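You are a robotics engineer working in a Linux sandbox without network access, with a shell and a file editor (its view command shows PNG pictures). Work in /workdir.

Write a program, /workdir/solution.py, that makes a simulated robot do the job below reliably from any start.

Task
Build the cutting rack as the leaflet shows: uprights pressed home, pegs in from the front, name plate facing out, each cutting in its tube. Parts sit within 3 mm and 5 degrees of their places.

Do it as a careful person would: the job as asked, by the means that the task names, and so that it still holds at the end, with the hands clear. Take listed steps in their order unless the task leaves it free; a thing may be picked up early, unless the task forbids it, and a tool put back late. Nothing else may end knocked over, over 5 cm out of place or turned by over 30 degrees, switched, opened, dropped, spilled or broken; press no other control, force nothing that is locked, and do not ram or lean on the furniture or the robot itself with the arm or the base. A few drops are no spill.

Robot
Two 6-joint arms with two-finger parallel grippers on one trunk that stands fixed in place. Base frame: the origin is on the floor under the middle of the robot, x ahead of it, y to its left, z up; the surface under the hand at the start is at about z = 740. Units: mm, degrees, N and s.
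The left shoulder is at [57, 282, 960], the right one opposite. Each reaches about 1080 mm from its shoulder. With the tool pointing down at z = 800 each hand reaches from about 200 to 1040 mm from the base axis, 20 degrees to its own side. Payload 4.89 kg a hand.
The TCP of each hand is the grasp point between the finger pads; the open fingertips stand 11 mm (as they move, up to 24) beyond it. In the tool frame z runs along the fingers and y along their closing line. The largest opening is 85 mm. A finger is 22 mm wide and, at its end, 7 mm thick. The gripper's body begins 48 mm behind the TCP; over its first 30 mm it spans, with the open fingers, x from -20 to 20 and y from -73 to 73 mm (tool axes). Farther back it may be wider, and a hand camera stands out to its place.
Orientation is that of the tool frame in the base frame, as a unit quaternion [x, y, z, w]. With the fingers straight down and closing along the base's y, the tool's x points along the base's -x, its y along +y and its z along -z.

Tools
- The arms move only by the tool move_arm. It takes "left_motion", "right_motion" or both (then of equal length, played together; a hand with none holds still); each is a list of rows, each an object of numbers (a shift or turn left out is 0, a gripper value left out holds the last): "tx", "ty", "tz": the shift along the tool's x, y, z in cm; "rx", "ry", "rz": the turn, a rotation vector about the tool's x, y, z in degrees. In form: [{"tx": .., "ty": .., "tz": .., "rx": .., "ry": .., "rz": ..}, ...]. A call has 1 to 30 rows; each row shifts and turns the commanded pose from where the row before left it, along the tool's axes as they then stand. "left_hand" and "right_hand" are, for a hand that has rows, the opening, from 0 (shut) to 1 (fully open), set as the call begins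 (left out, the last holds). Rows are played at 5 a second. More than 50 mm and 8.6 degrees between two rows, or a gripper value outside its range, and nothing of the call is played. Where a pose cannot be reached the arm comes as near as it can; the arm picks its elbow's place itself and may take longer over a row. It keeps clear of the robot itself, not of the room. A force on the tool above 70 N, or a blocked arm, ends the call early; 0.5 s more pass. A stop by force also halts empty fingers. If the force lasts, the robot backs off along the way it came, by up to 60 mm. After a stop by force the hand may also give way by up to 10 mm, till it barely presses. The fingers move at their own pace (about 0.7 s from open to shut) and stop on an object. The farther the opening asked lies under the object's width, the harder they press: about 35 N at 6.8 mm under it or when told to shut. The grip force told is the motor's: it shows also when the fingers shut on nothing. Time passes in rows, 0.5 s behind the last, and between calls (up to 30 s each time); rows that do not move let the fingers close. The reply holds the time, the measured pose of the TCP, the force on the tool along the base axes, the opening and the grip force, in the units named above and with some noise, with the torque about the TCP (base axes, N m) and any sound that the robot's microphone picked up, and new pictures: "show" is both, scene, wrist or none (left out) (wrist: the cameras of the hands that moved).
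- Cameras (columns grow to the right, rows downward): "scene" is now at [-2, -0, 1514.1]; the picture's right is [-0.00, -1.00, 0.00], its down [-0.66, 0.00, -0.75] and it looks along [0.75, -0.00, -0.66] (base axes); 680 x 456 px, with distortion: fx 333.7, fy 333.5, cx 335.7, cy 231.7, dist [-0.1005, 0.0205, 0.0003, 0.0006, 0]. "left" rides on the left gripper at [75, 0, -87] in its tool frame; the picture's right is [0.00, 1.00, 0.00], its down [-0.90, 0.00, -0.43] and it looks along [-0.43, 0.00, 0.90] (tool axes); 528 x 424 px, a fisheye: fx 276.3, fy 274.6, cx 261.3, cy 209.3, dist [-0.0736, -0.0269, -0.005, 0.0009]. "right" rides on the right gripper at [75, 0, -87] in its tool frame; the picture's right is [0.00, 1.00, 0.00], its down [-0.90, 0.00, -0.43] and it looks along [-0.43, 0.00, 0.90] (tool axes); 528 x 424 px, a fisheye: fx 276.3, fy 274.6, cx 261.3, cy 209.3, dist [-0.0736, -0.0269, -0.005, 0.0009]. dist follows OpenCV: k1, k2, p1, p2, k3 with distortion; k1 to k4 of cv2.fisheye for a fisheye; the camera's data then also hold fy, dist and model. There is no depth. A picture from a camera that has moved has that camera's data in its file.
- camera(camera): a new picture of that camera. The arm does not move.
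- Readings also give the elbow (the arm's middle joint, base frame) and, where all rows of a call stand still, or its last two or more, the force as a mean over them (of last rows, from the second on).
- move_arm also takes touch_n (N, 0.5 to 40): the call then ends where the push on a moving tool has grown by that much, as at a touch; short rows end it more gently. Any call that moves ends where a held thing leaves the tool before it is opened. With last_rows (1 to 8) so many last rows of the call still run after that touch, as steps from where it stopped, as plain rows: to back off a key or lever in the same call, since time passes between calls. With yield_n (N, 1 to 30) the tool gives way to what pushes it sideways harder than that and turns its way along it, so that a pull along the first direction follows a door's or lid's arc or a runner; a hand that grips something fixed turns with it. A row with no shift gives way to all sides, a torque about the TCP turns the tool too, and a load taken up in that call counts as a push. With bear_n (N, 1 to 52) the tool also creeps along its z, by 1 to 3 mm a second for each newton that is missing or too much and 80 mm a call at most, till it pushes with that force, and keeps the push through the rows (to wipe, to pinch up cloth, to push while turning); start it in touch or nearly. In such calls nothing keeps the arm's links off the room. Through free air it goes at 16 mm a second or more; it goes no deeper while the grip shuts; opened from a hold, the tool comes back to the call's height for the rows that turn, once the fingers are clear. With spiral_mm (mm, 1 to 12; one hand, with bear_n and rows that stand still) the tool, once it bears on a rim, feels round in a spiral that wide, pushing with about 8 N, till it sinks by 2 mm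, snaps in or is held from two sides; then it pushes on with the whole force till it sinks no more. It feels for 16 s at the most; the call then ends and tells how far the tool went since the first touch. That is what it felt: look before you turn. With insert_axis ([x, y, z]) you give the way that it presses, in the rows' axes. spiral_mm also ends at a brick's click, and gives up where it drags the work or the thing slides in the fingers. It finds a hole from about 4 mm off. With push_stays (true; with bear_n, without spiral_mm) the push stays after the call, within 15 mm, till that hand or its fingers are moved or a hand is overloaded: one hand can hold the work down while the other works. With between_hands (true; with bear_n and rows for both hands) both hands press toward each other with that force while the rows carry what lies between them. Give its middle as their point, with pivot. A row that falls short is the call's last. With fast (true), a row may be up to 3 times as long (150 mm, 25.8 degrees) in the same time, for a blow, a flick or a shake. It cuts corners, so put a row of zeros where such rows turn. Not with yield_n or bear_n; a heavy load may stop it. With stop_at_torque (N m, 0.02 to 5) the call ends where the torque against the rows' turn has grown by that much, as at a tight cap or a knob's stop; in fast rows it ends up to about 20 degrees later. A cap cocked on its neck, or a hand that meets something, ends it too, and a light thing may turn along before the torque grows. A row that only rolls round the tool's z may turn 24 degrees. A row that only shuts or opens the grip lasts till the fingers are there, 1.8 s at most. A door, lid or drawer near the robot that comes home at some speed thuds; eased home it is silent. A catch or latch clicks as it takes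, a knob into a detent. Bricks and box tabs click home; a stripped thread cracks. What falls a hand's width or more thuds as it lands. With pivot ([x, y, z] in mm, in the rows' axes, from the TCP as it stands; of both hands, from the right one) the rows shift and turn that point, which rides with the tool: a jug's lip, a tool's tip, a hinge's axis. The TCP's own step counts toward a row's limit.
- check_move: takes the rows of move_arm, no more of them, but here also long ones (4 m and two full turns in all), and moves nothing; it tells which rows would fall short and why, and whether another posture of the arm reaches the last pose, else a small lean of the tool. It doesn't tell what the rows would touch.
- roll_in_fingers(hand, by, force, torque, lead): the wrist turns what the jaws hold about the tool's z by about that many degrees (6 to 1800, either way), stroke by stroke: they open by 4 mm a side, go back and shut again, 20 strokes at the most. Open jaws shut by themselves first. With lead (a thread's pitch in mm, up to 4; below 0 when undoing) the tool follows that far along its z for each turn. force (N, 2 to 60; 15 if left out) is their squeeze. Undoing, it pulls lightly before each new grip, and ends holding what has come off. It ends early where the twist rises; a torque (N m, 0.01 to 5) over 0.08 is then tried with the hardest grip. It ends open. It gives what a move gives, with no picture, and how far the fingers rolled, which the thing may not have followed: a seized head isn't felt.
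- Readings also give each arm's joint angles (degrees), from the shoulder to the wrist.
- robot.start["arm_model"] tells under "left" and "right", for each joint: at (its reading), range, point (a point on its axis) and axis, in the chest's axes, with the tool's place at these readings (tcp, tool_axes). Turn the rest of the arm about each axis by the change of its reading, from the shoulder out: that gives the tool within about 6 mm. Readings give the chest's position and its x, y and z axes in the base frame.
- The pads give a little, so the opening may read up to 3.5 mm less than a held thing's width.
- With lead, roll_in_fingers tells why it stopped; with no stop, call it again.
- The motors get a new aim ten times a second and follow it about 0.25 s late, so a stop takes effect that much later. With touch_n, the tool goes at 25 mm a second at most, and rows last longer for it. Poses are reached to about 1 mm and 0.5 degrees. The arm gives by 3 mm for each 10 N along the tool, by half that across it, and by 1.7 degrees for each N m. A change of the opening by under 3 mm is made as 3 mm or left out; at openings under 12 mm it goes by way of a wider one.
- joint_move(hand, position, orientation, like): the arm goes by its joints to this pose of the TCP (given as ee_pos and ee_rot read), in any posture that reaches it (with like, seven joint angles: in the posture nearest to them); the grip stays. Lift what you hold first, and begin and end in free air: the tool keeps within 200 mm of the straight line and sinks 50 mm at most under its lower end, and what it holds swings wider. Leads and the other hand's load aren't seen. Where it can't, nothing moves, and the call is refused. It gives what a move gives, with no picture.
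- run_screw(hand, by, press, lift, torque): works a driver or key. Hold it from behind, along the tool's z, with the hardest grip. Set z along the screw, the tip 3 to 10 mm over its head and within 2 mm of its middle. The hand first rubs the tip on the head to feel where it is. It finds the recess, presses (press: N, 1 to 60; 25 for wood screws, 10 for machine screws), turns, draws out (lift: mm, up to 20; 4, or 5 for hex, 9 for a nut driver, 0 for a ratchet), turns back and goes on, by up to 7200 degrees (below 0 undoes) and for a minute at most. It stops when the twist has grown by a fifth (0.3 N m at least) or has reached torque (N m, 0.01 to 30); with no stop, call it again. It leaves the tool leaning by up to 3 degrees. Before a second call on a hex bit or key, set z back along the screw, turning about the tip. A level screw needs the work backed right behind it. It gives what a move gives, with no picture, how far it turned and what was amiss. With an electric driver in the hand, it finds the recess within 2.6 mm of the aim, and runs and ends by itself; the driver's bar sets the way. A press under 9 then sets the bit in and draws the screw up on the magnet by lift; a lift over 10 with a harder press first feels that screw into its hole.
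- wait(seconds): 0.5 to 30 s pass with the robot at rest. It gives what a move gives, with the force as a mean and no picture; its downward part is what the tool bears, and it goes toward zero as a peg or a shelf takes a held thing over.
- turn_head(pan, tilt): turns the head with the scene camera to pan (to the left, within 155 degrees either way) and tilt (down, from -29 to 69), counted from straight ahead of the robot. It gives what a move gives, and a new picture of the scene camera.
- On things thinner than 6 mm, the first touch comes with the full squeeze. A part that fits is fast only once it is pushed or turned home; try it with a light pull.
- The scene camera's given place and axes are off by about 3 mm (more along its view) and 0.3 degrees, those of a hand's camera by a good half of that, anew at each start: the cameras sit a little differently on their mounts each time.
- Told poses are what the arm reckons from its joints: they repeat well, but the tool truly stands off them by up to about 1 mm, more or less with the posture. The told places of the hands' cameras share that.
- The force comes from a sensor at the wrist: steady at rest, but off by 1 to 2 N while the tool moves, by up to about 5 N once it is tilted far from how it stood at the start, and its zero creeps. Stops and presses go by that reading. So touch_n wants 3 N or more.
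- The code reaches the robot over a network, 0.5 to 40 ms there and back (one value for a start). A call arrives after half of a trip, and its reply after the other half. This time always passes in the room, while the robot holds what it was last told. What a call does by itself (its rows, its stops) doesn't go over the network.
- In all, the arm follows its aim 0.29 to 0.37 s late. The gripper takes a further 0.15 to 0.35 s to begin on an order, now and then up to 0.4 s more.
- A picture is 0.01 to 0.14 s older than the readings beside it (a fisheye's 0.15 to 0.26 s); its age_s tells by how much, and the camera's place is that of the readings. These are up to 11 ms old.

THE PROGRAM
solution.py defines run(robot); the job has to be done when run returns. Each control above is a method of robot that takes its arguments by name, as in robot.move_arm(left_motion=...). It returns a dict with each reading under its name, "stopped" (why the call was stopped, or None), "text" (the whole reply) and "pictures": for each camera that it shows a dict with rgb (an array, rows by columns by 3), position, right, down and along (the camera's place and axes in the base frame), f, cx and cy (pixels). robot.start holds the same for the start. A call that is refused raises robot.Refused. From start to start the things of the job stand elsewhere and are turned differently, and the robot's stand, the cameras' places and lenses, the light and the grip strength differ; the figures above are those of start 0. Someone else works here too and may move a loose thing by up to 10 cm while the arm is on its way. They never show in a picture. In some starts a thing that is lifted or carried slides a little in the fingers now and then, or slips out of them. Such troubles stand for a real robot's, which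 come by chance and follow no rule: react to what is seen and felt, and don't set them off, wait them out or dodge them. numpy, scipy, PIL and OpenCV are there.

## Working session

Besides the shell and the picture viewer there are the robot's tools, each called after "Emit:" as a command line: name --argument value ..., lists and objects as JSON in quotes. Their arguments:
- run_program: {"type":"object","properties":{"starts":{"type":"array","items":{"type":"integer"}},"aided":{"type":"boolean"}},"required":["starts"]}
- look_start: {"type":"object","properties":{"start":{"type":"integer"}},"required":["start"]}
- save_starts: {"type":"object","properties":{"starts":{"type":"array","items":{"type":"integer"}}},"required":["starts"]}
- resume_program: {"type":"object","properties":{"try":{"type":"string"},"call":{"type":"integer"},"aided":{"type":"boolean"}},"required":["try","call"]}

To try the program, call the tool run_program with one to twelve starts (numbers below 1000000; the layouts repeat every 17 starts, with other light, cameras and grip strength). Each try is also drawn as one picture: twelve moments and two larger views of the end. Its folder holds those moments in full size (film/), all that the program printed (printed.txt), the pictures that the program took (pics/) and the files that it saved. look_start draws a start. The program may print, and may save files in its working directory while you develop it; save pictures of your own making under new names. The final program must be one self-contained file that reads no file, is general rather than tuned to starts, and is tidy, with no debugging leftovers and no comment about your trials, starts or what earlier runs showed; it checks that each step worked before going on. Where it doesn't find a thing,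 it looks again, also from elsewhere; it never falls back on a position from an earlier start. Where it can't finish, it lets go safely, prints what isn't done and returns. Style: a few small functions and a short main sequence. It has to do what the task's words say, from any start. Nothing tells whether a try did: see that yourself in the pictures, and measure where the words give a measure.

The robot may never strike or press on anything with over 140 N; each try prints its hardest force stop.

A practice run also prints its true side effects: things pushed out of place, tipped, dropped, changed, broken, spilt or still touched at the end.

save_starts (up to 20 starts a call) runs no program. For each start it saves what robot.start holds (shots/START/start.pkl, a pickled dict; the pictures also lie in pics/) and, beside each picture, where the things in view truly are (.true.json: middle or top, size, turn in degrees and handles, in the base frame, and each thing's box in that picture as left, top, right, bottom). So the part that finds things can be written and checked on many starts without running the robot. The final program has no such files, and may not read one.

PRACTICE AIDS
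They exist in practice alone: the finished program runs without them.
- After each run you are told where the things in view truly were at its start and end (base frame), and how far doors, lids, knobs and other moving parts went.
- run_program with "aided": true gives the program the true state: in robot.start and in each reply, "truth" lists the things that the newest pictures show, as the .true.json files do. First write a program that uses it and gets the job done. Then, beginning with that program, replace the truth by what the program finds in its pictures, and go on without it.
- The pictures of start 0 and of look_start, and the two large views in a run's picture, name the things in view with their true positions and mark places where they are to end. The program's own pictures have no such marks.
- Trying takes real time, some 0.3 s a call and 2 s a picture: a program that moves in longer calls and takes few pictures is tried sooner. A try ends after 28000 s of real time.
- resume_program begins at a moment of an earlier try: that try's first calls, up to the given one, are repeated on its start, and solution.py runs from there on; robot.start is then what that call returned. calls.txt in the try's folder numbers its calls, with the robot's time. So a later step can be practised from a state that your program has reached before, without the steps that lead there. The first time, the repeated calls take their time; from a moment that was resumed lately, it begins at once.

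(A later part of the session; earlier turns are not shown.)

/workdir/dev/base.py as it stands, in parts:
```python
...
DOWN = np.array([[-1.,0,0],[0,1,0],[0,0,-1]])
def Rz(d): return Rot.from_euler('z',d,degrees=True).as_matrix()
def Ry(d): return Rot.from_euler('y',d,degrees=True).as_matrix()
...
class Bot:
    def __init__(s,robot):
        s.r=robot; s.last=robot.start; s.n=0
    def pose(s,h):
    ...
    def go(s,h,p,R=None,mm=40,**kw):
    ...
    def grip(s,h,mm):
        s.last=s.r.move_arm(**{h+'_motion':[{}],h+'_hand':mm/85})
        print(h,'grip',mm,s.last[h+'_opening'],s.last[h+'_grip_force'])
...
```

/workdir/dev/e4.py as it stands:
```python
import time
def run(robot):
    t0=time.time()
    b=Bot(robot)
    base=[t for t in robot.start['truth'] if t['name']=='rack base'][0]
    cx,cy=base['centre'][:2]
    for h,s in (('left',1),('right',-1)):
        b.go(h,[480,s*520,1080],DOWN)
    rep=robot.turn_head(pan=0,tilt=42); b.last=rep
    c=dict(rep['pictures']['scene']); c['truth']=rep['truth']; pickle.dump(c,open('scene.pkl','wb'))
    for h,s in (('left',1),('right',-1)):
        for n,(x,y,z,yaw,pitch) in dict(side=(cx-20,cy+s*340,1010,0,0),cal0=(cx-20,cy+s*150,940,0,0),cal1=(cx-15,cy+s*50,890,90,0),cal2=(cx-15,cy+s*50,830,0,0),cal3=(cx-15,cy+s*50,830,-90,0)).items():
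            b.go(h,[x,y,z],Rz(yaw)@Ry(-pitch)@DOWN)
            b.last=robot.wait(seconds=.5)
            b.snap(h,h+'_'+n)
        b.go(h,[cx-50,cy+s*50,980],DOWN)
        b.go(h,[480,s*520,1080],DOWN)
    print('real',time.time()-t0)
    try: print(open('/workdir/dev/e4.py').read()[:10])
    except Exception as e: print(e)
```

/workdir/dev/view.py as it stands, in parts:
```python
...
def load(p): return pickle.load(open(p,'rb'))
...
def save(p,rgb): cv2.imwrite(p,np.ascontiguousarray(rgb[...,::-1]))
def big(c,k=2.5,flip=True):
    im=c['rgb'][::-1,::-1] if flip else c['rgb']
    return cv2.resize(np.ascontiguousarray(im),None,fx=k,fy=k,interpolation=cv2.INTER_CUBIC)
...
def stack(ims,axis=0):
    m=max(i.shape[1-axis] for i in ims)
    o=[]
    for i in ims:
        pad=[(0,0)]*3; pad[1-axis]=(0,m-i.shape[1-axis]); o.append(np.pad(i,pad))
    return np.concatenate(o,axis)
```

View /workdir/start0/pics/000_scene.png

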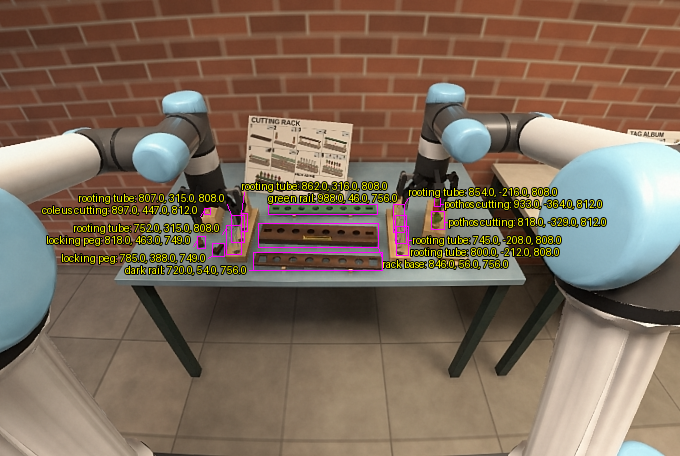

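```bash
cd /workdir && ls runs/006_start0 runs/003_start0 runs/004_start0 runs/005_start0; python3 -c "
import sys; sys.path.insert(0,'dev')
from view import *
ims=[load(f'runs/006_start{i}/scene.pkl') for i in (0,1,2,3)]
save('tmp/a.png',stack([stack([big(c,1.4,False) for c in ims[:2]],1),stack([big(c,1.4,False) for c in ims[2:]],1)],0))
for t in ims[0]['truth']: print(t)
"
```

```text
runs/003_start0:
calls.txt
film
film.png
leaf0.pkl
leaf1.pkl
leaf2.pkl
leaf3.pkl
leaf4.pkl
leaf5.pkl
leaf6.pkl
pics
printed.txt
rtop0.pkl
rtop1.pkl
rtop2.pkl
rtop3.pkl
scene.pkl
solution.py
top0.pkl
top1.pkl
top2.pkl
top3.pkl
top4.pkl

runs/004_start0:
calL0.pkl
calL1.pkl
calL2.pkl
calL3.pkl
calL4.pkl
calL5.pkl
calL6.pkl
calL7.pkl
calL8.pkl
calL9.pkl
calR0.pkl
calR1.pkl
calR2.pkl
calR3.pkl
calR4.pkl
calR5.pkl
calR6.pkl
calR7.pkl
calR8.pkl
calR9.pkl
calls.txt
cutL0.pkl
cutL1.pkl
cutR0.pkl
film
film.png
gripx25.pkl
gripx58.pkl
gripx85.pkl
gripy0.pkl
gripy25.pkl
gripy58.pkl
gripy85.pkl
own0.pkl
own25.pkl
own58.pkl
own85.pkl
peg0.pkl
peg1.pkl
pics
plate0.pkl
plate1.pkl
plate2.pkl
printed.txt
solution.py
upL0.pkl
upL1.pkl
upL2.pkl

runs/005_start0:
calL0.pkl
calL1.pkl
calL10.pkl
calL11.pkl
calL12.pkl
calL13.pkl
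calL2.pkl
calL3.pkl
calL4.pkl
calL5.pkl
calL6.pkl
calL7.pkl
calL8.pkl
calL9.pkl
calR0.pkl
calR1.pkl
calR10.pkl
calR11.pkl
calR12.pkl
calR13.pkl
calR2.pkl
calR3.pkl
calR4.pkl
calR5.pkl
calR6.pkl
calR7.pkl
calR8.pkl
calR9.pkl
calls.txt
film
film.png
pics
plate0.pkl
plate1.pkl
plate2.pkl
plate3.pkl
printed.txt
solution.py

runs/006_start0:
calls.txt
film
film.png
left_cal0.pkl
left_cal1.pkl
left_cal2.pkl
left_cal3.pkl
left_side.pkl
pics
printed.txt
right_cal0.pkl
right_cal1.pkl
right_cal2.pkl
right_cal3.pkl
right_side.pkl
scene.pkl
solution.py
{'name': 'rack base', 'centre': [846.0, 56.0, 756.0], 'size': [400.0, 80.0, 32.0], 'yaw': -93.0, 'tilt': 0, 'foot_top_z': [740.0, 772.0]}
{'name': 'locking peg', 'centre': [785.0, 388.0, 749.0], 'size': [20.0, 48.0, 18.0], 'yaw': -108.0, 'tilt': 0, 'foot_top_z': [740.0, 758.0]}
{'name': 'locking peg', 'centre': [818.0, 463.0, 749.0], 'size': [20.0, 48.0, 18.0], 'yaw': -63.0, 'tilt': 0, 'foot_top_z': [740.0, 758.0]}
{'name': 'dark rail', 'centre': [720.0, 54.0, 756.0], 'size': [400.0, 52.0, 8.0], 'yaw': -93.0, 'tilt': 0, 'foot_top_z': [752.0, 760.0]}
{'name': 'green rail', 'centre': [988.0, 46.0, 756.0], 'size': [400.0, 52.0, 8.0], 'yaw': -90.0, 'tilt': 0, 'foot_top_z': [752.0, 760.0]}
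{'name': 'rooting tube', 'centre': [752.0, 315.0, 808.0], 'size': [25.0, 25.0, 120.0], 'yaw': -90.0, 'tilt': 0, 'foot_top_z': [748.0, 868.0]}
{'name': 'pothos cutting', 'centre': [818.0, -329.0, 812.0], 'size': [37.0, 28.0, 127.0], 'yaw': -107.0, 'tilt': 0, 'foot_top_z': [749.0, 876.0]}
{'name': 'rooting tube', 'centre': [807.0, 315.0, 808.0], 'size': [25.0, 25.0, 120.0], 'yaw': -90.0, 'tilt': 0, 'foot_top_z': [748.0, 868.0]}
{'name': 'inch plant cutting', 'centre': [1016.0, 458.0, 812.0], 'size': [37.0, 28.0, 127.0], 'yaw': -85.0, 'tilt': 0, 'foot_top_z': [749.0, 876.0]}
{'name': 'rooting tube', 'centre': [862.0, 316.0, 808.0], 'size': [25.0, 25.0, 120.0], 'yaw': -90.0, 'tilt': 0, 'foot_top_z': [748.0, 868.0]}
{'name': 'coleus cutting', 'centre': [897.0, 447.0, 812.0], 'size': [37.0, 28.0, 127.0], 'yaw': -85.0, 'tilt': 0, 'foot_top_z': [749.0, 876.0]}
{'name': 'rooting tube', 'centre': [745.0, -208.0, 808.0], 'size': [25.0, 25.0, 120.0], 'yaw': -94.0, 'tilt': 0, 'foot_top_z': [748.0, 868.0]}
{'name': 'pothos cutting', 'centre': [933.0, -364.0, 812.0], 'size': [37.0, 28.0, 127.0], 'yaw': -107.0, 'tilt': 0, 'foot_top_z': [749.0, 876.0]}
{'name': 'rooting tube', 'centre': [800.0, -212.0, 808.0], 'size': [25.0, 25.0, 120.0], 'yaw': -94.0, 'tilt': 0, 'foot_top_z': [748.0, 868.0]}
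{'name': 'inch plant cutting', 'centre': [956.0, 452.0, 812.0], 'size': [37.0, 28.0, 127.0], 'yaw': -85.0, 'tilt': 0, 'foot_top_z': [749.0, 876.0]}
{'name': 'rooting tube', 'centre': [854.0, -216.0, 808.0], 'size': [25.0, 25.0, 120.0], 'yaw': -94.0, 'tilt': 0, 'foot_top_z': [748.0, 868.0]}
```

View /workdir/tmp/a.png

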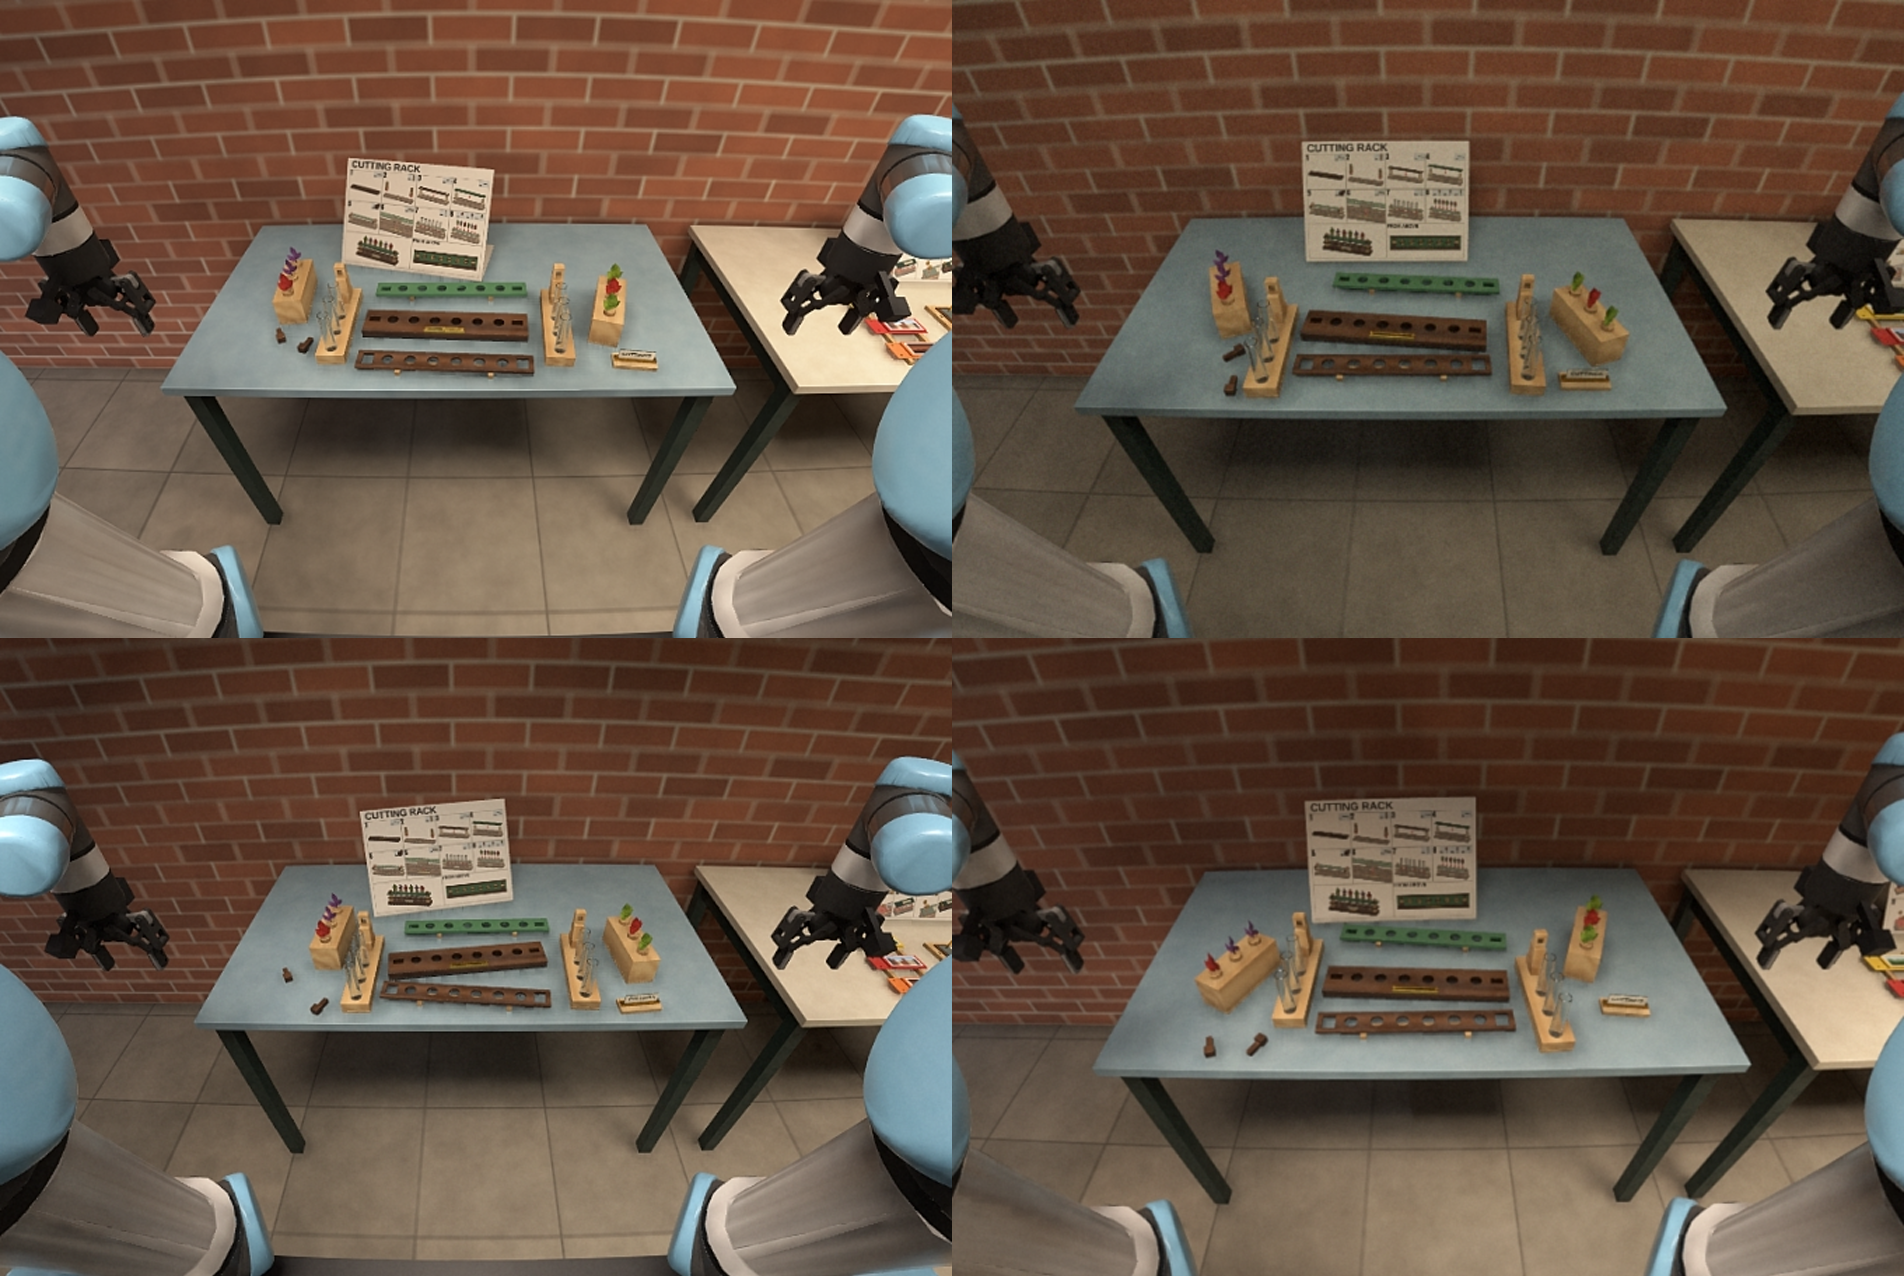

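```bash
cd /workdir && python3 -c "
import sys; sys.path.insert(0,'dev')
from view import *
ims=[load(f'runs/006_start{i}/{h}_side.pkl') for i in (0,1,2) for h in ('left','right')]
save('tmp/b.png',stack([stack([big(c,1.5) for c in ims[k:k+2]],1) for k in (0,2,4)],0))
c=load('runs/003_start0/leaf2.pkl')
save('tmp/c.png',big(c,3))
"
```

```text
(no output)
```

View /workdir/tmp/b.png

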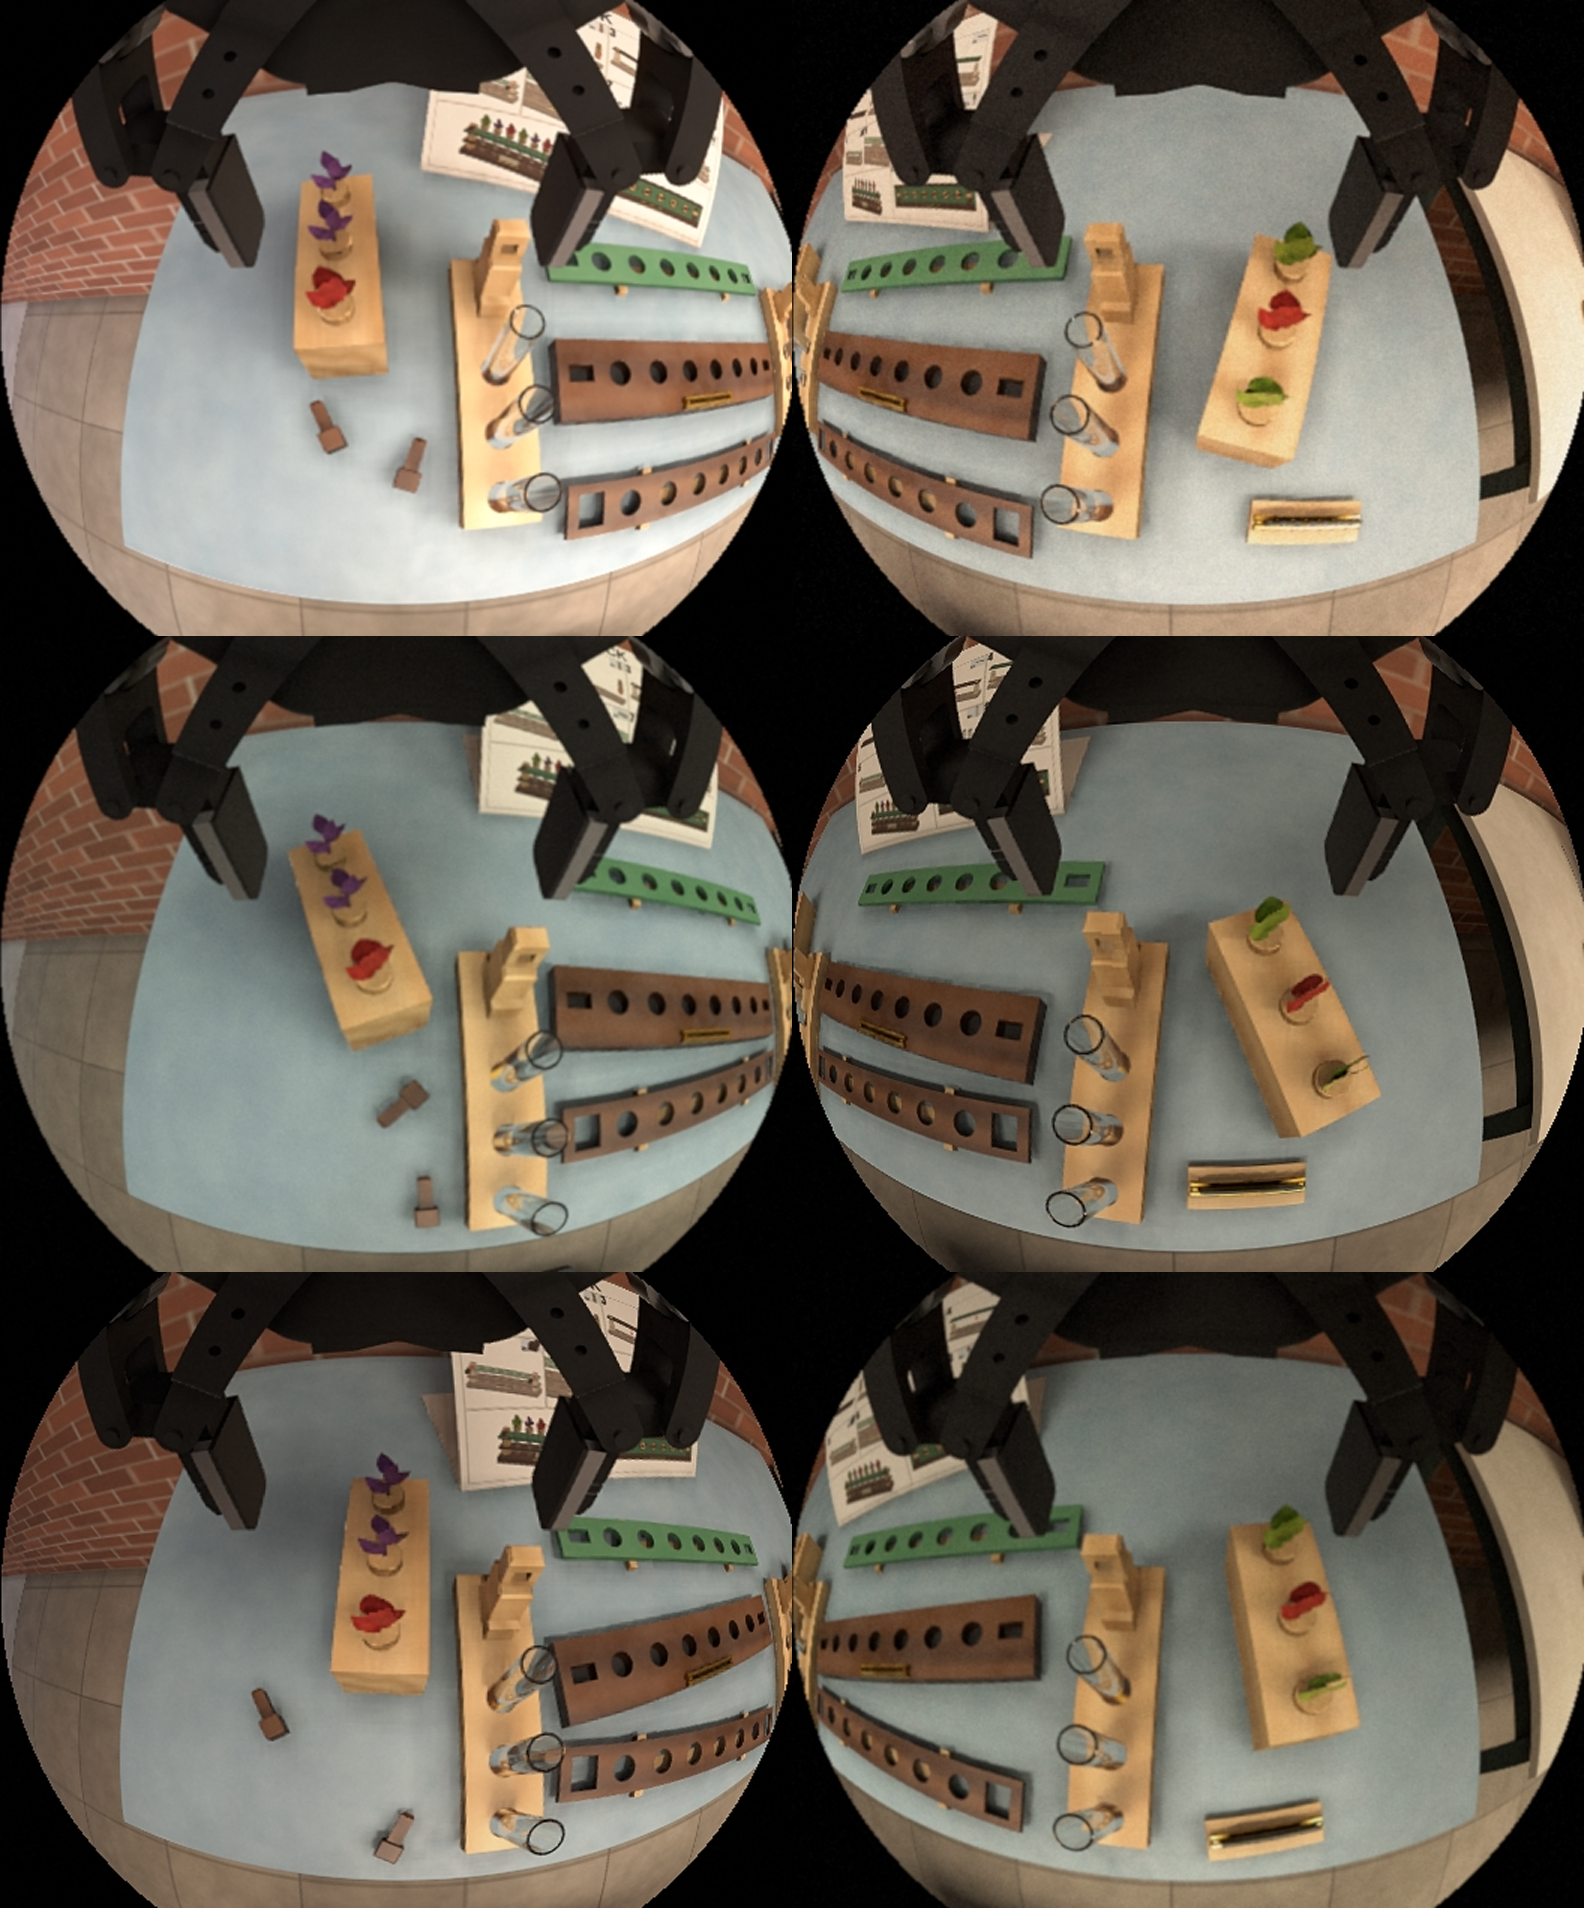

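View /workdir/tmp/c.png

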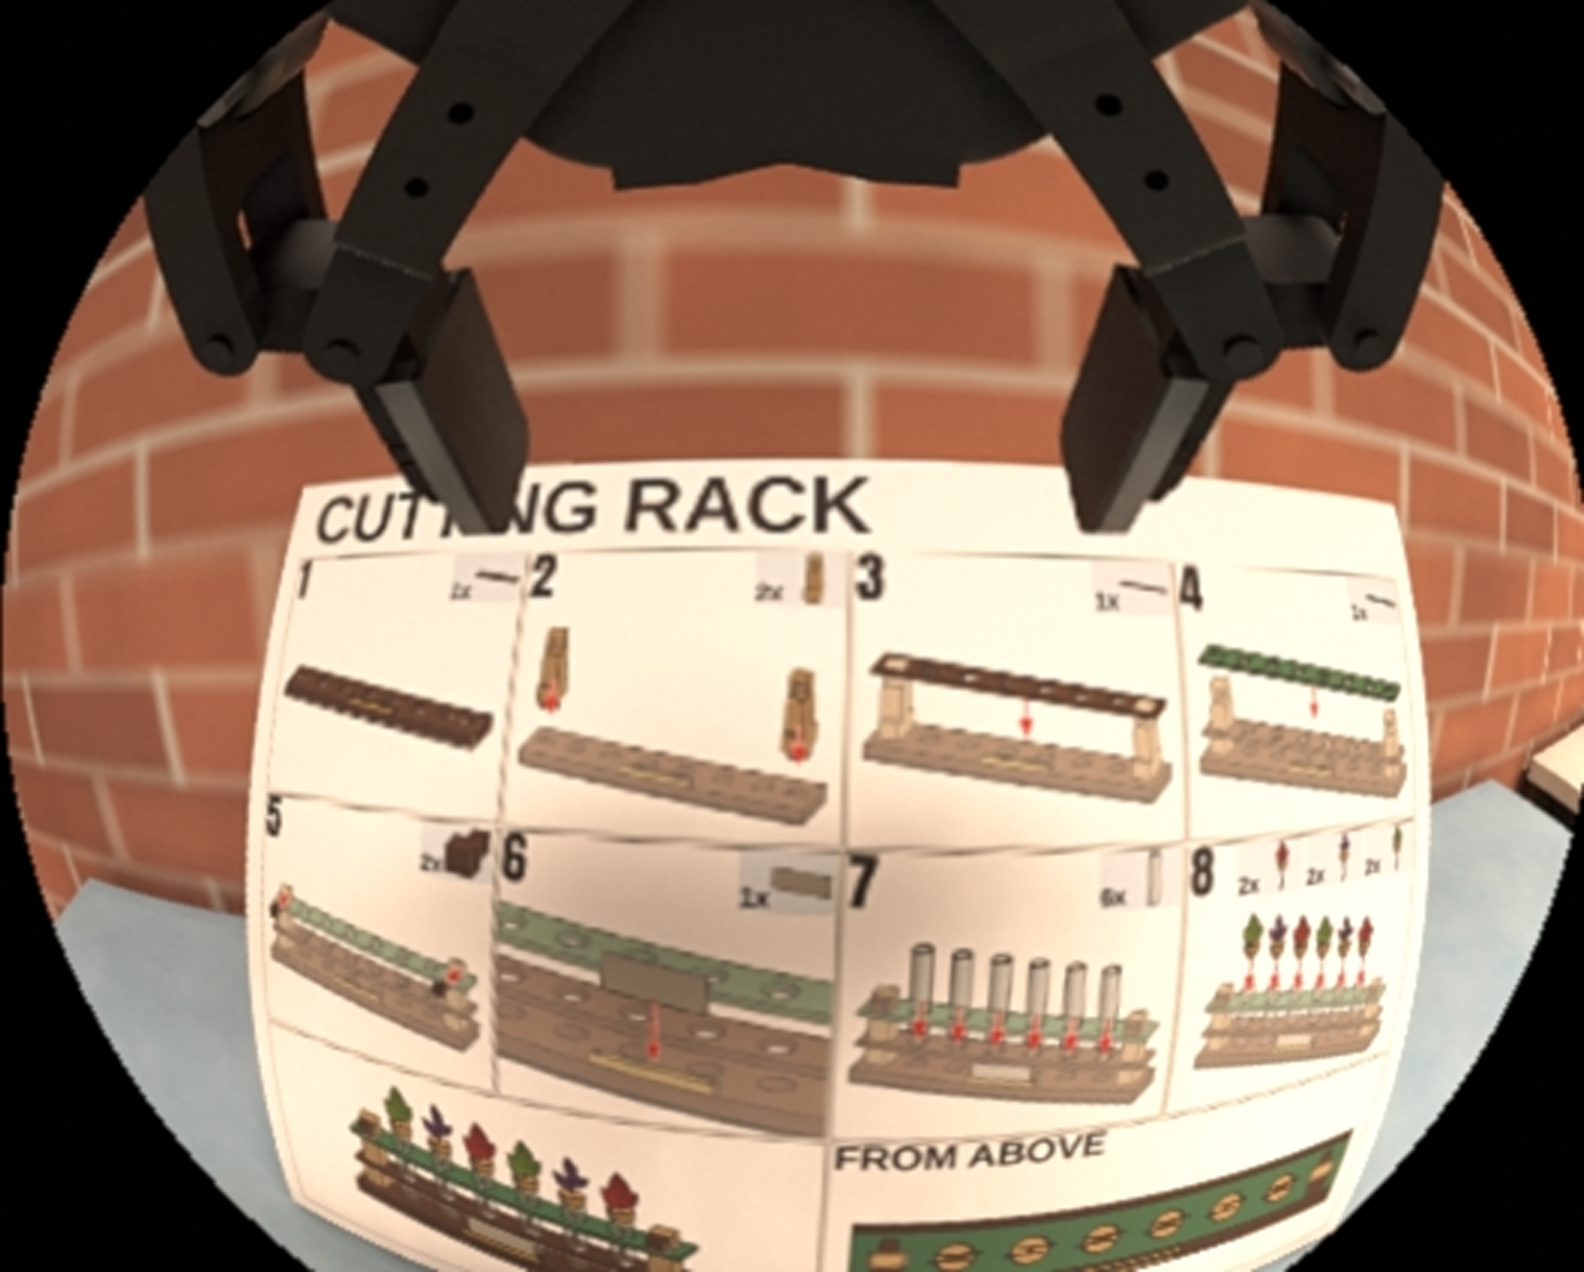

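```bash
cd /workdir && cat dev/e2.py | sed -n 1,60p; cat dev/c2.py | head -50; python3 -c "
import pickle;print(pickle.load(open('tmp/cal0.pkl','rb')))"
```

```text
CAM=np.array([75,0,-87.])
def look(b,h,target,yaw,pitch,dist,name,off=8):
    R=Rz(yaw)@Ry(-pitch)@DOWN
    d=Rz(yaw)@Ry(-(pitch+25.5-off))@np.array([0,0,-1.])
    b.go(h,np.array(target)-d*dist-R@CAM,R)
    b.snap(h,name)
def run(robot):
    b=Bot(robot)
    b.go('right',[650,-400,1100],DOWN)
    for i,(yaw,z) in enumerate([(0,930),(0,830),(45,900),(90,900),(90,830),(140,900),(-45,900),(-90,900),(-90,830),(-140,900)]):
        b.go('left',[820,70,max(z,900)],Rz(yaw)@DOWN)
        if z<900: b.go('left',[820,70,z],Rz(yaw)@DOWN)
        b.snap('left',f'calL{i}')
    b.go('left',[820,70,960],Rz(-20)@DOWN)
    b.go('left',[820,70,960],Rz(60)@DOWN)
    look(b,'left',[930,316,830],80,30,190,'upL0')
    look(b,'left',[930,316,830],50,30,200,'upL1')
    b.go('left',[820,250,1000],Rz(0)@DOWN)
    look(b,'left',[930,316,830],0,20,220,'upL2')
    b.go('left',[700,450,1000],Rz(0)@DOWN)
    look(b,'left',[897,447,835],0,40,170,'cutL0')
    look(b,'left',[897,447,835],-40,35,170,'cutL1')
    b.go('left',[760,500,950],Rz(0)@DOWN)
    look(b,'left',[818,463,749],0,0,150,'peg0')
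    look(b,'left',[818,463,749],-50,20,150,'peg1')
    b.go('left',[700,450,1000],Rz(0)@DOWN)
    b.go('left',[650,400,1100],DOWN)
    for i,(yaw,z) in enumerate([(0,930),(0,830),(45,900),(90,900),(90,830),(140,900),(-45,900),(-90,900),(-90,830),(-140,900)]):
        b.go('right',[810,20,max(z,900)],Rz(yaw)@DOWN)
        if z<900: b.go('right',[810,20,z],Rz(yaw)@DOWN)
        b.snap('right',f'calR{i}')
    b.go('right',[780,20,980],Rz(-20)@DOWN)
    b.go('right',[700,-380,980],DOWN)
    look(b,'right',[722,-373,765],0,0,160,'plate0',off=25)
    look(b,'right',[722,-373,765],0,30,160,'plate1')
    look(b,'right',[722,-373,765],60,20,170,'plate2')
    b.go('right',[700,-400,950],DOWN)
    look(b,'right',[818,-329,835],0,40,170,'cutR0')
    b.go('right',[650,-400,1100],DOWN)
    # look at the left gripper with the right camera
    b.go('left',[700,120,1000],DOWN)
    for o in (85,58,25):
        b.grip('left',o)
        look(b,'right',[700,120,1060],90,60,300,f'gripx{o}',off=5)
    b.go('left',[700,120,1000],Rz(-90)@DOWN)
    for o in (25,58,85,0):
        b.grip('left',o)
        b.snap('right',f'gripy{o}')
        b.snap('left',f'own{o}')
from fit import *
np.set_printoptions(precision=2,suppress=True,linewidth=160)
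cal=load('/workdir/tmp/cal0.pkl')
def L(run,n,h): return corr(load(f'/workdir/runs/{run}_start0/{n}.pkl'),cal[h])
def crop(im,c,P,k,w=160):
    uv=project(c,P); x=int((528-uv[0])*k); y=int((424-uv[1])*k); im=np.pad(im,((600,600),(600,600),(0,0))); return im[y+600-w:y+600+w,x+600-w:x+600+w]
rows=[]
# plate
V=[L('005',f'plate{i}','right') for i in range(4)]
def m(x,i):
    a,b,h,pw,pt,ph,dx,dy=x[3:]
    T=flat(x[0],x[1],740,x[2]); bx=[((-a,-b,0),(a,b,h)),((dx-pw,dy-pt,h+8),(dx+pw,dy+pt,ph)),((-47,-6.5,h),(47,6.5,h+8))]
    return V[i],np.concatenate([box(*bx[0],(16,8,3)),box(*bx[1],(16,0,6),bottom=False)]),T,[(T,*b) for b in bx]
for c in V[1:]: print([onz(c,[528-(450+u/1)/3.5,424-(500+v)/3.5],740) for u,v in {1:[(255,528),(798,568)],2:[(303,315),(610,578)],3:[(375,528),(735,315)]}[[id(v) for v in V].index(id(c))]])
x,M=solve(4,m,[728,-375,-96,50,18,10,40,1.5,40,0,0],[5]*3+[3]*8,rs=(12,8,5,3,2,1.5)); print('plate',x)
rows.append(stack([crop(draw(*m(x,i)[:3],M[i],3),V[i],np.array([x[0],x[1],760]),3,240) for i in range(4)],1))
# holder + upright
V=[L('004',n,'left') for n in ('upL0','upL1','upL2','cutL0','cutL1')]+[L('003',n,'left') for n in ('top2','top3','top4')]
def m(x,i):
    x0,x1,w,h,u,uw,d1,h1,d2,h2,d3,h3,hz,hw,hh=x[3:18]
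    T=flat(x[0],x[1],740,x[2]); bx=[((x0,-w,0),(x1,w,h)),((u-d1,-uw,h),(u+d1,uw,h1)),((u-d2,-uw,h1),(u+d2,uw,h2)),((u-d3,-uw,h2),(u+d3,uw,h3))]
    q=[(u-d3,-hw,hz-hh),(u-d3,hw,hz-hh),(u-d3,hw,hz+hh),(u-d3,-hw,hz+hh)]
    E=[box(*bx[0],(30,8,3))]+[box(*b,(5,5,6),bottom=False) for b in bx[1:]]+[line(q[k],q[(k+1)%4],[-1,0,0],[-1,0,0],4) for k in range(4)]
    return corr(V[i],np.r_[x[18+2*i:20+2*i],0,0,0,0]),np.concatenate(E),T,[(T,*b) for b in bx]
x,M=solve(len(V),m,[807,315,0.5,-80,168,33,34,137,13,24,58,16,100,8,132,120,6.5,6.5]+[0]*16,[.3]*3+[3]*15+[.7]*16,rs=(6,5,3,2,1.5)); print('holder',x)
rows.append(stack([crop(draw(*m(x,i)[:3],M[i],3),V[i],np.array([940,315,810]),3,240) for i in range(4)],1))
# block
V=[L('004',n,'left') for n in ('upL0','upL1','cutL0','cutL1','upL2')]+[L('003',n,'left') for n in ('top2','top3','top4')]
def m(x,i):
    l,w,h,r,hc=x[3:8]
    T=flat(x[0],x[1],740,x[2]); bx=[((-l,-w,0),(l,w,h))]
    E=[box(*bx[0],(20,8,8))]+[circ(60*k,0,hc,r) for k in(-1,0,1)]
    return corr(V[i],np.r_[x[8+2*i:10+2*i],0,0,0,0]),np.concatenate(E),T,[(T,*b) for b in bx]
x,M=solve(len(V),m,[956,452,5,90,32,70,14,80]+[0]*16,[.5]*3+[3]*5+[.7]*16,rs=(10,6,5,3,2,1.5)); print('block',x)
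rows.append(stack([crop(draw(*m(x,i)[:3],M[i],3),V[i],np.array([920,450,800]),3,240) for i in range(4)],1))
V=[L('004',n,'left') for n in ('peg0','peg1','cutL1')]+[L('003',n,'left') for n in ('top2','top3','top4')]
def m(x,i):
    hl,hw,hh,sw,s0,s1,e=x[6:13]; k=i%2; i//=2
    T=flat(x[3*k],x[3*k+1],740,x[3*k+2]); bx=[((-24,-hw,0),(-24+hl,hw,hh)),((-24+hl,-sw,s0),(e,sw,s1))]
    E=[box(*b,(6,5,4)) for b in bx]
    return corr(V[i],np.r_[x[13+2*i:15+2*i],0,0,0,0]),np.concatenate(E),T,[(T,*b) for b in bx]
x,M=solve(12,m,[785,388,-18,818,463,27,18,10,18,6,3,15,24]+[0]*12,[1]*6+[3]*7+[.7]*12,rs=(4,3,2,1.5)); print('peg',x)
rows.append(stack([crop(draw(*m(x,i)[:3],M[i],5),V[i//2],np.array([x[i%2*3],x[i%2*3+1],750]),5,240) for i in range(4)],1))
save('/workdir/tmp/a.png',stack(rows))
{'left': array([-1.19359199,  0.97382527, -1.55542385, -0.1706903 ,  0.26287074,
        0.06185552]), 'right': array([ 2.01990836, -0.32043473, -1.21273442, -0.26956746,  0.0795327 ,
       -0.15531968])}
```

```bash
cd /workdir && sed -i "s/^        print(h,'go'.*/        s.log.write(str((h,np.round(p,1),np.round(q-p,1),s.last[h+'_ft_force'],s.last['stopped']))+'\\\\n'); s.log.flush()/; s/s.r=robot; s.last=robot.start; s.n=0/s.r=robot; s.last=robot.start; s.n=0; s.log=open('log.txt','w')/" dev/base.py && cat > dev/e5.py <<'EOF'
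CAM=np.array([75,0,-87.])
def snap(b,h,name):
    b.last=b.r.wait(seconds=.5); b.snap(h,name)
def look(b,h,target,yaw,pitch,dist,name,off=8):
    R=Rz(yaw)@Ry(-pitch)@DOWN
    d=Rz(yaw)@Ry(-(pitch+25.5-off))@np.array([0,0,-1.])
    b.go(h,np.array(target)-d*dist-R@CAM,R)
    snap(b,h,name)
def show(b,name,x,y,z,yaw,w,dz,lift=110):
    R=Rz(yaw)@DOWN
    b.go('left',[x-20,y,1000],R); b.grip('left',w)
    b.go('left',[x,y,z+70],R); snap(b,'left',name+'_pre')
    b.go('left',[x,y,z],R,mm=5,touch_n=6); snap(b,'left',name+'_at')
    b.grip('left',0)
    for k in range(6): b.go('left',[x,y,z+3*k+3],R,mm=3)
    b.go('left',[x,y,z+lift],R,mm=10); snap(b,'left',name+'_held')
    b.go('left',[700,y-30,1040],R)
    b.go('left',[680,120,1040],DOWN); snap(b,'right',name+'_a')
    b.go('left',[680,120,1040],Rz(-90)@DOWN); snap(b,'right',name+'_b')
    b.go('left',[680,120,1040+dz],Rz(-90)@DOWN); snap(b,'right',name+'_c')
    b.go('left',[680,120,1040+dz],DOWN); snap(b,'right',name+'_d')
    b.go('left',[700,y-30,1040],R)
    b.go('left',[x,y,z+lift],R); snap(b,'left',name+'_back')
    b.go('left',[x,y,z+.5],R,mm=2,touch_n=15)
    b.grip('left',w); b.go('left',[x,y,z+70],R,mm=10); b.go('left',[x-20,y,1000],R)
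def run(robot):
    b=Bot(robot)
    b.go('right',[560,-300,1100],DOWN)
    b.go('left',[820,150,1000],Rz(60)@DOWN)
    look(b,'left',[939,316,820],80,25,170,'upL0',20)
    look(b,'left',[939,316,820],50,25,180,'upL1',20)
    b.go('left',[820,250,1000],Rz(0)@DOWN)
    look(b,'left',[939,316,820],0,15,190,'upL2',20)
    b.go('left',[800,400,1020],DOWN)
    b.go('right',[600,-150,1100],Rz(90)@DOWN)
    look(b,'right',[680,120,990],90,75,190,'empty',10)
    show(b,'up',939,316,869,0,45,50,60)
    show(b,'tube',752,315,865,0,45,60,70)
    show(b,'cut',897,447,841,5-90,40,40,100)
EOF
cat dev/base.py dev/e5.py > solution.py
```

```text
(no output)
```

Emit:
run_program --starts '[0]' --aided true

```text
start 0: the program ran to its end; ended at 183 s after 136 calls; force stops 0; side effects: rack shoot broken; picture: runs/007_start0/film.png
truly, at the start (base frame, mm): rack base middle [846.0, 56.0, 756.0], turned -93.0 degrees; locking peg middle [785.0, 388.0, 749.0], turned -108.0 degrees; locking peg middle [818.0, 463.0, 749.0], turned -63.0 degrees; dark rail middle [720.0, 54.0, 756.0], turned -93.0 degrees; green rail middle [988.0, 46.0, 756.0], turned -90.0 degrees; rooting tube middle [752.0, 315.0, 808.0], turned -90.0 degrees; pothos cutting middle [818.0, -329.0, 812.0], turned -107.0 degrees; rooting tube middle [807.0, 315.0, 808.0], turned -90.0 degrees; inch plant cutting middle [1016.0, 458.0, 812.0], turned -85.0 degrees; rooting tube middle [862.0, 316.0, 808.0], turned -90.0 degrees; coleus cutting middle [897.0, 447.0, 812.0], turned -85.0 degrees; rooting tube middle [745.0, -208.0, 808.0], turned -94.0 degrees; pothos cutting middle [933.0, -364.0, 812.0], turned -107.0 degrees; rooting tube middle [800.0, -212.0, 808.0], turned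 -94.0 degrees; inch plant cutting middle [956.0, 452.0, 812.0], turned -85.0 degrees; rooting tube middle [854.0, -216.0, 808.0], turned -94.0 degrees
truly, at the end (base frame, mm): rack base middle [846.0, 56.0, 756.0], turned -93.0 degrees; locking peg middle [785.0, 388.0, 749.0], turned -108.0 degrees; locking peg middle [818.0, 463.0, 749.0], turned -63.0 degrees; dark rail middle [720.0, 54.0, 756.0], turned -93.0 degrees; green rail middle [988.0, 46.0, 756.0], turned -90.0 degrees; rooting tube middle [708.0, 314.0, 808.0], turned -90.0 degrees; rooting tube middle [764.0, 315.0, 808.0], turned -89.0 degrees; inch plant cutting middle [1016.0, 458.0, 812.0], turned -85.0 degrees; rooting tube middle [817.0, 313.0, 808.0], turned -103.0 degrees; coleus cutting middle [898.0, 447.0, 812.0], turned -85.0 degrees; rooting tube middle [745.0, -208.0, 808.0], turned -94.0 degrees; rooting tube middle [800.0, -212.0, 808.0], turned -94.0 degrees; inch plant cutting middle [956.0, 452.0, 812.0], turned -85.0 degrees; rooting tube middle [854.0, -216.0, 808.0], turned -94.0 degrees; name plate middle [726.0, -381.0, 767.0], turned -96.0 degrees; upright middle [981.0, 329.0, 773.0], turned -80.0 degrees
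left grip 45 45.2 0.1
left grip 0 26.0 35.2
left grip 45 45.2 0.1
left grip 45 45.2 0.0
left grip 0 24.4 34.8
left grip 45 44.8 0.1
left grip 40 40.0 0.0
left grip 0 11.2 34.2
left grip 40 40.8 0.1
```

```bash
cd /workdir && cut -c1-150 runs/007_start0/log.txt | sed 's/array//g' | sed -n 9,45p; python3 -c "
import sys; sys.path.insert(0,'dev')
from view import *
r='runs/007_start0/'
rows=[]
for n in ('up','tube','cut'):
    rows.append(stack([big(load(r+n+'_'+k+'.pkl'),.95) for k in ('pre','at','held','back')],1))
save('tmp/a.png',stack(rows))
rows=[]
for n in ('up','tube','cut'):
    rows.append(stack([big(load(r+n+'_'+k+'.pkl'),1.6)[100:,230:-230] for k in 'abcd'],1))
save('tmp/b.png',stack(rows))
"
```

```text
('right', ([ 680. ,   33.5, 1038.3]), ([-0.4, -0.2, -1.3]), [5.1, -6.3, 1.3], None)
('left', ([ 919,  316, 1000]), ([-0.4,  1.2,  1.1]), [-0.1, 0.3, -0.5], None)
('left', ([939, 316, 939]), ([0.6, 0.2, 0.3]), [0.2, 0.1, -0.3], None)
('left', ([939, 316, 869]), ([ 0.1,  0.6, -1.2]), [0.1, -0.2, 0.0], None)
('left', ([939, 316, 872]), ([ 0.4, -0.4,  0. ]), [0.2, 0.2, -1.4], None)
('left', ([939, 316, 875]), ([ 0.1,  0.6, -0.1]), [0.2, 0.2, -1.3], None)
('left', ([939, 316, 878]), ([ 0.4, -0.5, -0.3]), [0.6, 0.5, -1.2], None)
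('left', ([939, 316, 881]), ([-0.5, -0.5,  0.7]), [0.6, 0.5, -1.0], None)
('left', ([939, 316, 884]), ([ 0.4,  0.7, -0.7]), [0.0, 0.2, -0.8], None)
('left', ([939, 316, 887]), ([-0.5, -0.5,  0.8]), [-0.1, 0.0, -0.5], None)
('left', ([939, 316, 929]), ([ 0.2,  0.5, -0.5]), [-0.3, 0.1, -0.4], None)
('left', ([ 700,  286, 1040]), ([-0.3, -1. , -1.3]), [0.6, 0.1, -0.9], None)
('left', ([ 680,  120, 1040]), ([ 1.2, -0.2,  0.6]), [0.4, 0.3, -0.6], None)
('left', ([ 680,  120, 1040]), ([-0.3, -0.1, -0.2]), [0.6, 0.4, -0.8], None)
('left', ([ 680,  120, 1090]), ([-0.3,  0.1, -0.4]), [0.5, 0.0, -0.7], None)
('left', ([ 680,  120, 1090]), ([-0.4, -0.1,  0.2]), [-0.3, -0.3, -1.1], None)
('left', ([ 700,  286, 1040]), ([-0.3,  0.3, -0.7]), [0.5, -0.2, -0.4], None)
('left', ([939, 316, 929]), ([0.6, 1. , 0.3]), [-0.1, 0.3, -0.5], None)
('left', ([939. , 316. , 869.5]), ([-0.1,  1.2, -0.2]), [0.7, 0.3, -0.9], None)
('left', ([939, 316, 939]), ([ 0.1,  0.1, -1.2]), [0.2, -0.3, -0.7], None)
('left', ([ 919,  316, 1000]), ([-0.5, -0.1,  0.7]), [0.2, -0.4, -0.7], None)
('left', ([ 732,  315, 1000]), ([ 0.1, -0.4, -0.2]), [0.3, -0.2, 0.5], None)
('left', ([752, 315, 935]), ([-0.3, -0.4, -0.5]), [0.8, 0.1, 0.2], None)
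('left', ([752, 315, 865]), ([ 0.1, -0.2,  0. ]), [0.8, -0.2, 0.2], None)
('left', ([752, 315, 868]), ([ 0.2, -0.3, -1. ]), [0.5, 0.5, -0.8], None)
('left', ([752, 315, 871]), ([0. , 0.7, 0.8]), [0.2, 0.0, -1.2], None)
('left', ([752, 315, 874]), ([ 0.1, -0.3, -0.5]), [-0.3, -0.4, -0.9], None)
('left', ([752, 315, 877]), ([ 0.2, -0.2,  0.5]), [0.6, 0.0, -1.0], None)
('left', ([752, 315, 880]), ([-0.5, -0.1,  0.1]), [0.1, 0.3, -1.1], None)
('left', ([752, 315, 883]), ([-0.1, -0.3, -0.2]), [0.6, 0.1, -1.1], None)
('left', ([752, 315, 935]), ([-0.3,  0.4,  0.4]), [0.5, -0.3, -1.3], None)
('left', ([ 700,  285, 1040]), ([-0.3,  0.2, -0.9]), [0.4, -0.1, -1.5], None)
('left', ([ 680,  120, 1040]), ([ 0.5, -0.2,  0.4]), [0.6, 0.1, -0.7], None)
('left', ([ 680,  120, 1040]), ([0.9, 0.1, 0.3]), [0.5, 0.0, -0.8], None)
('left', ([ 680,  120, 1100]), ([-0.6,  0.4,  0. ]), [0.7, 0.2, -1.2], None)
('left', ([ 680,  120, 1100]), ([ 0.4, -0.3, -0.2]), [-0.1, -0.2, -0.3], None)
('left', ([ 700,  285, 1040]), ([-0.4,  0.2,  0.2]), [0.4, -0.4, -0.2], None)
```

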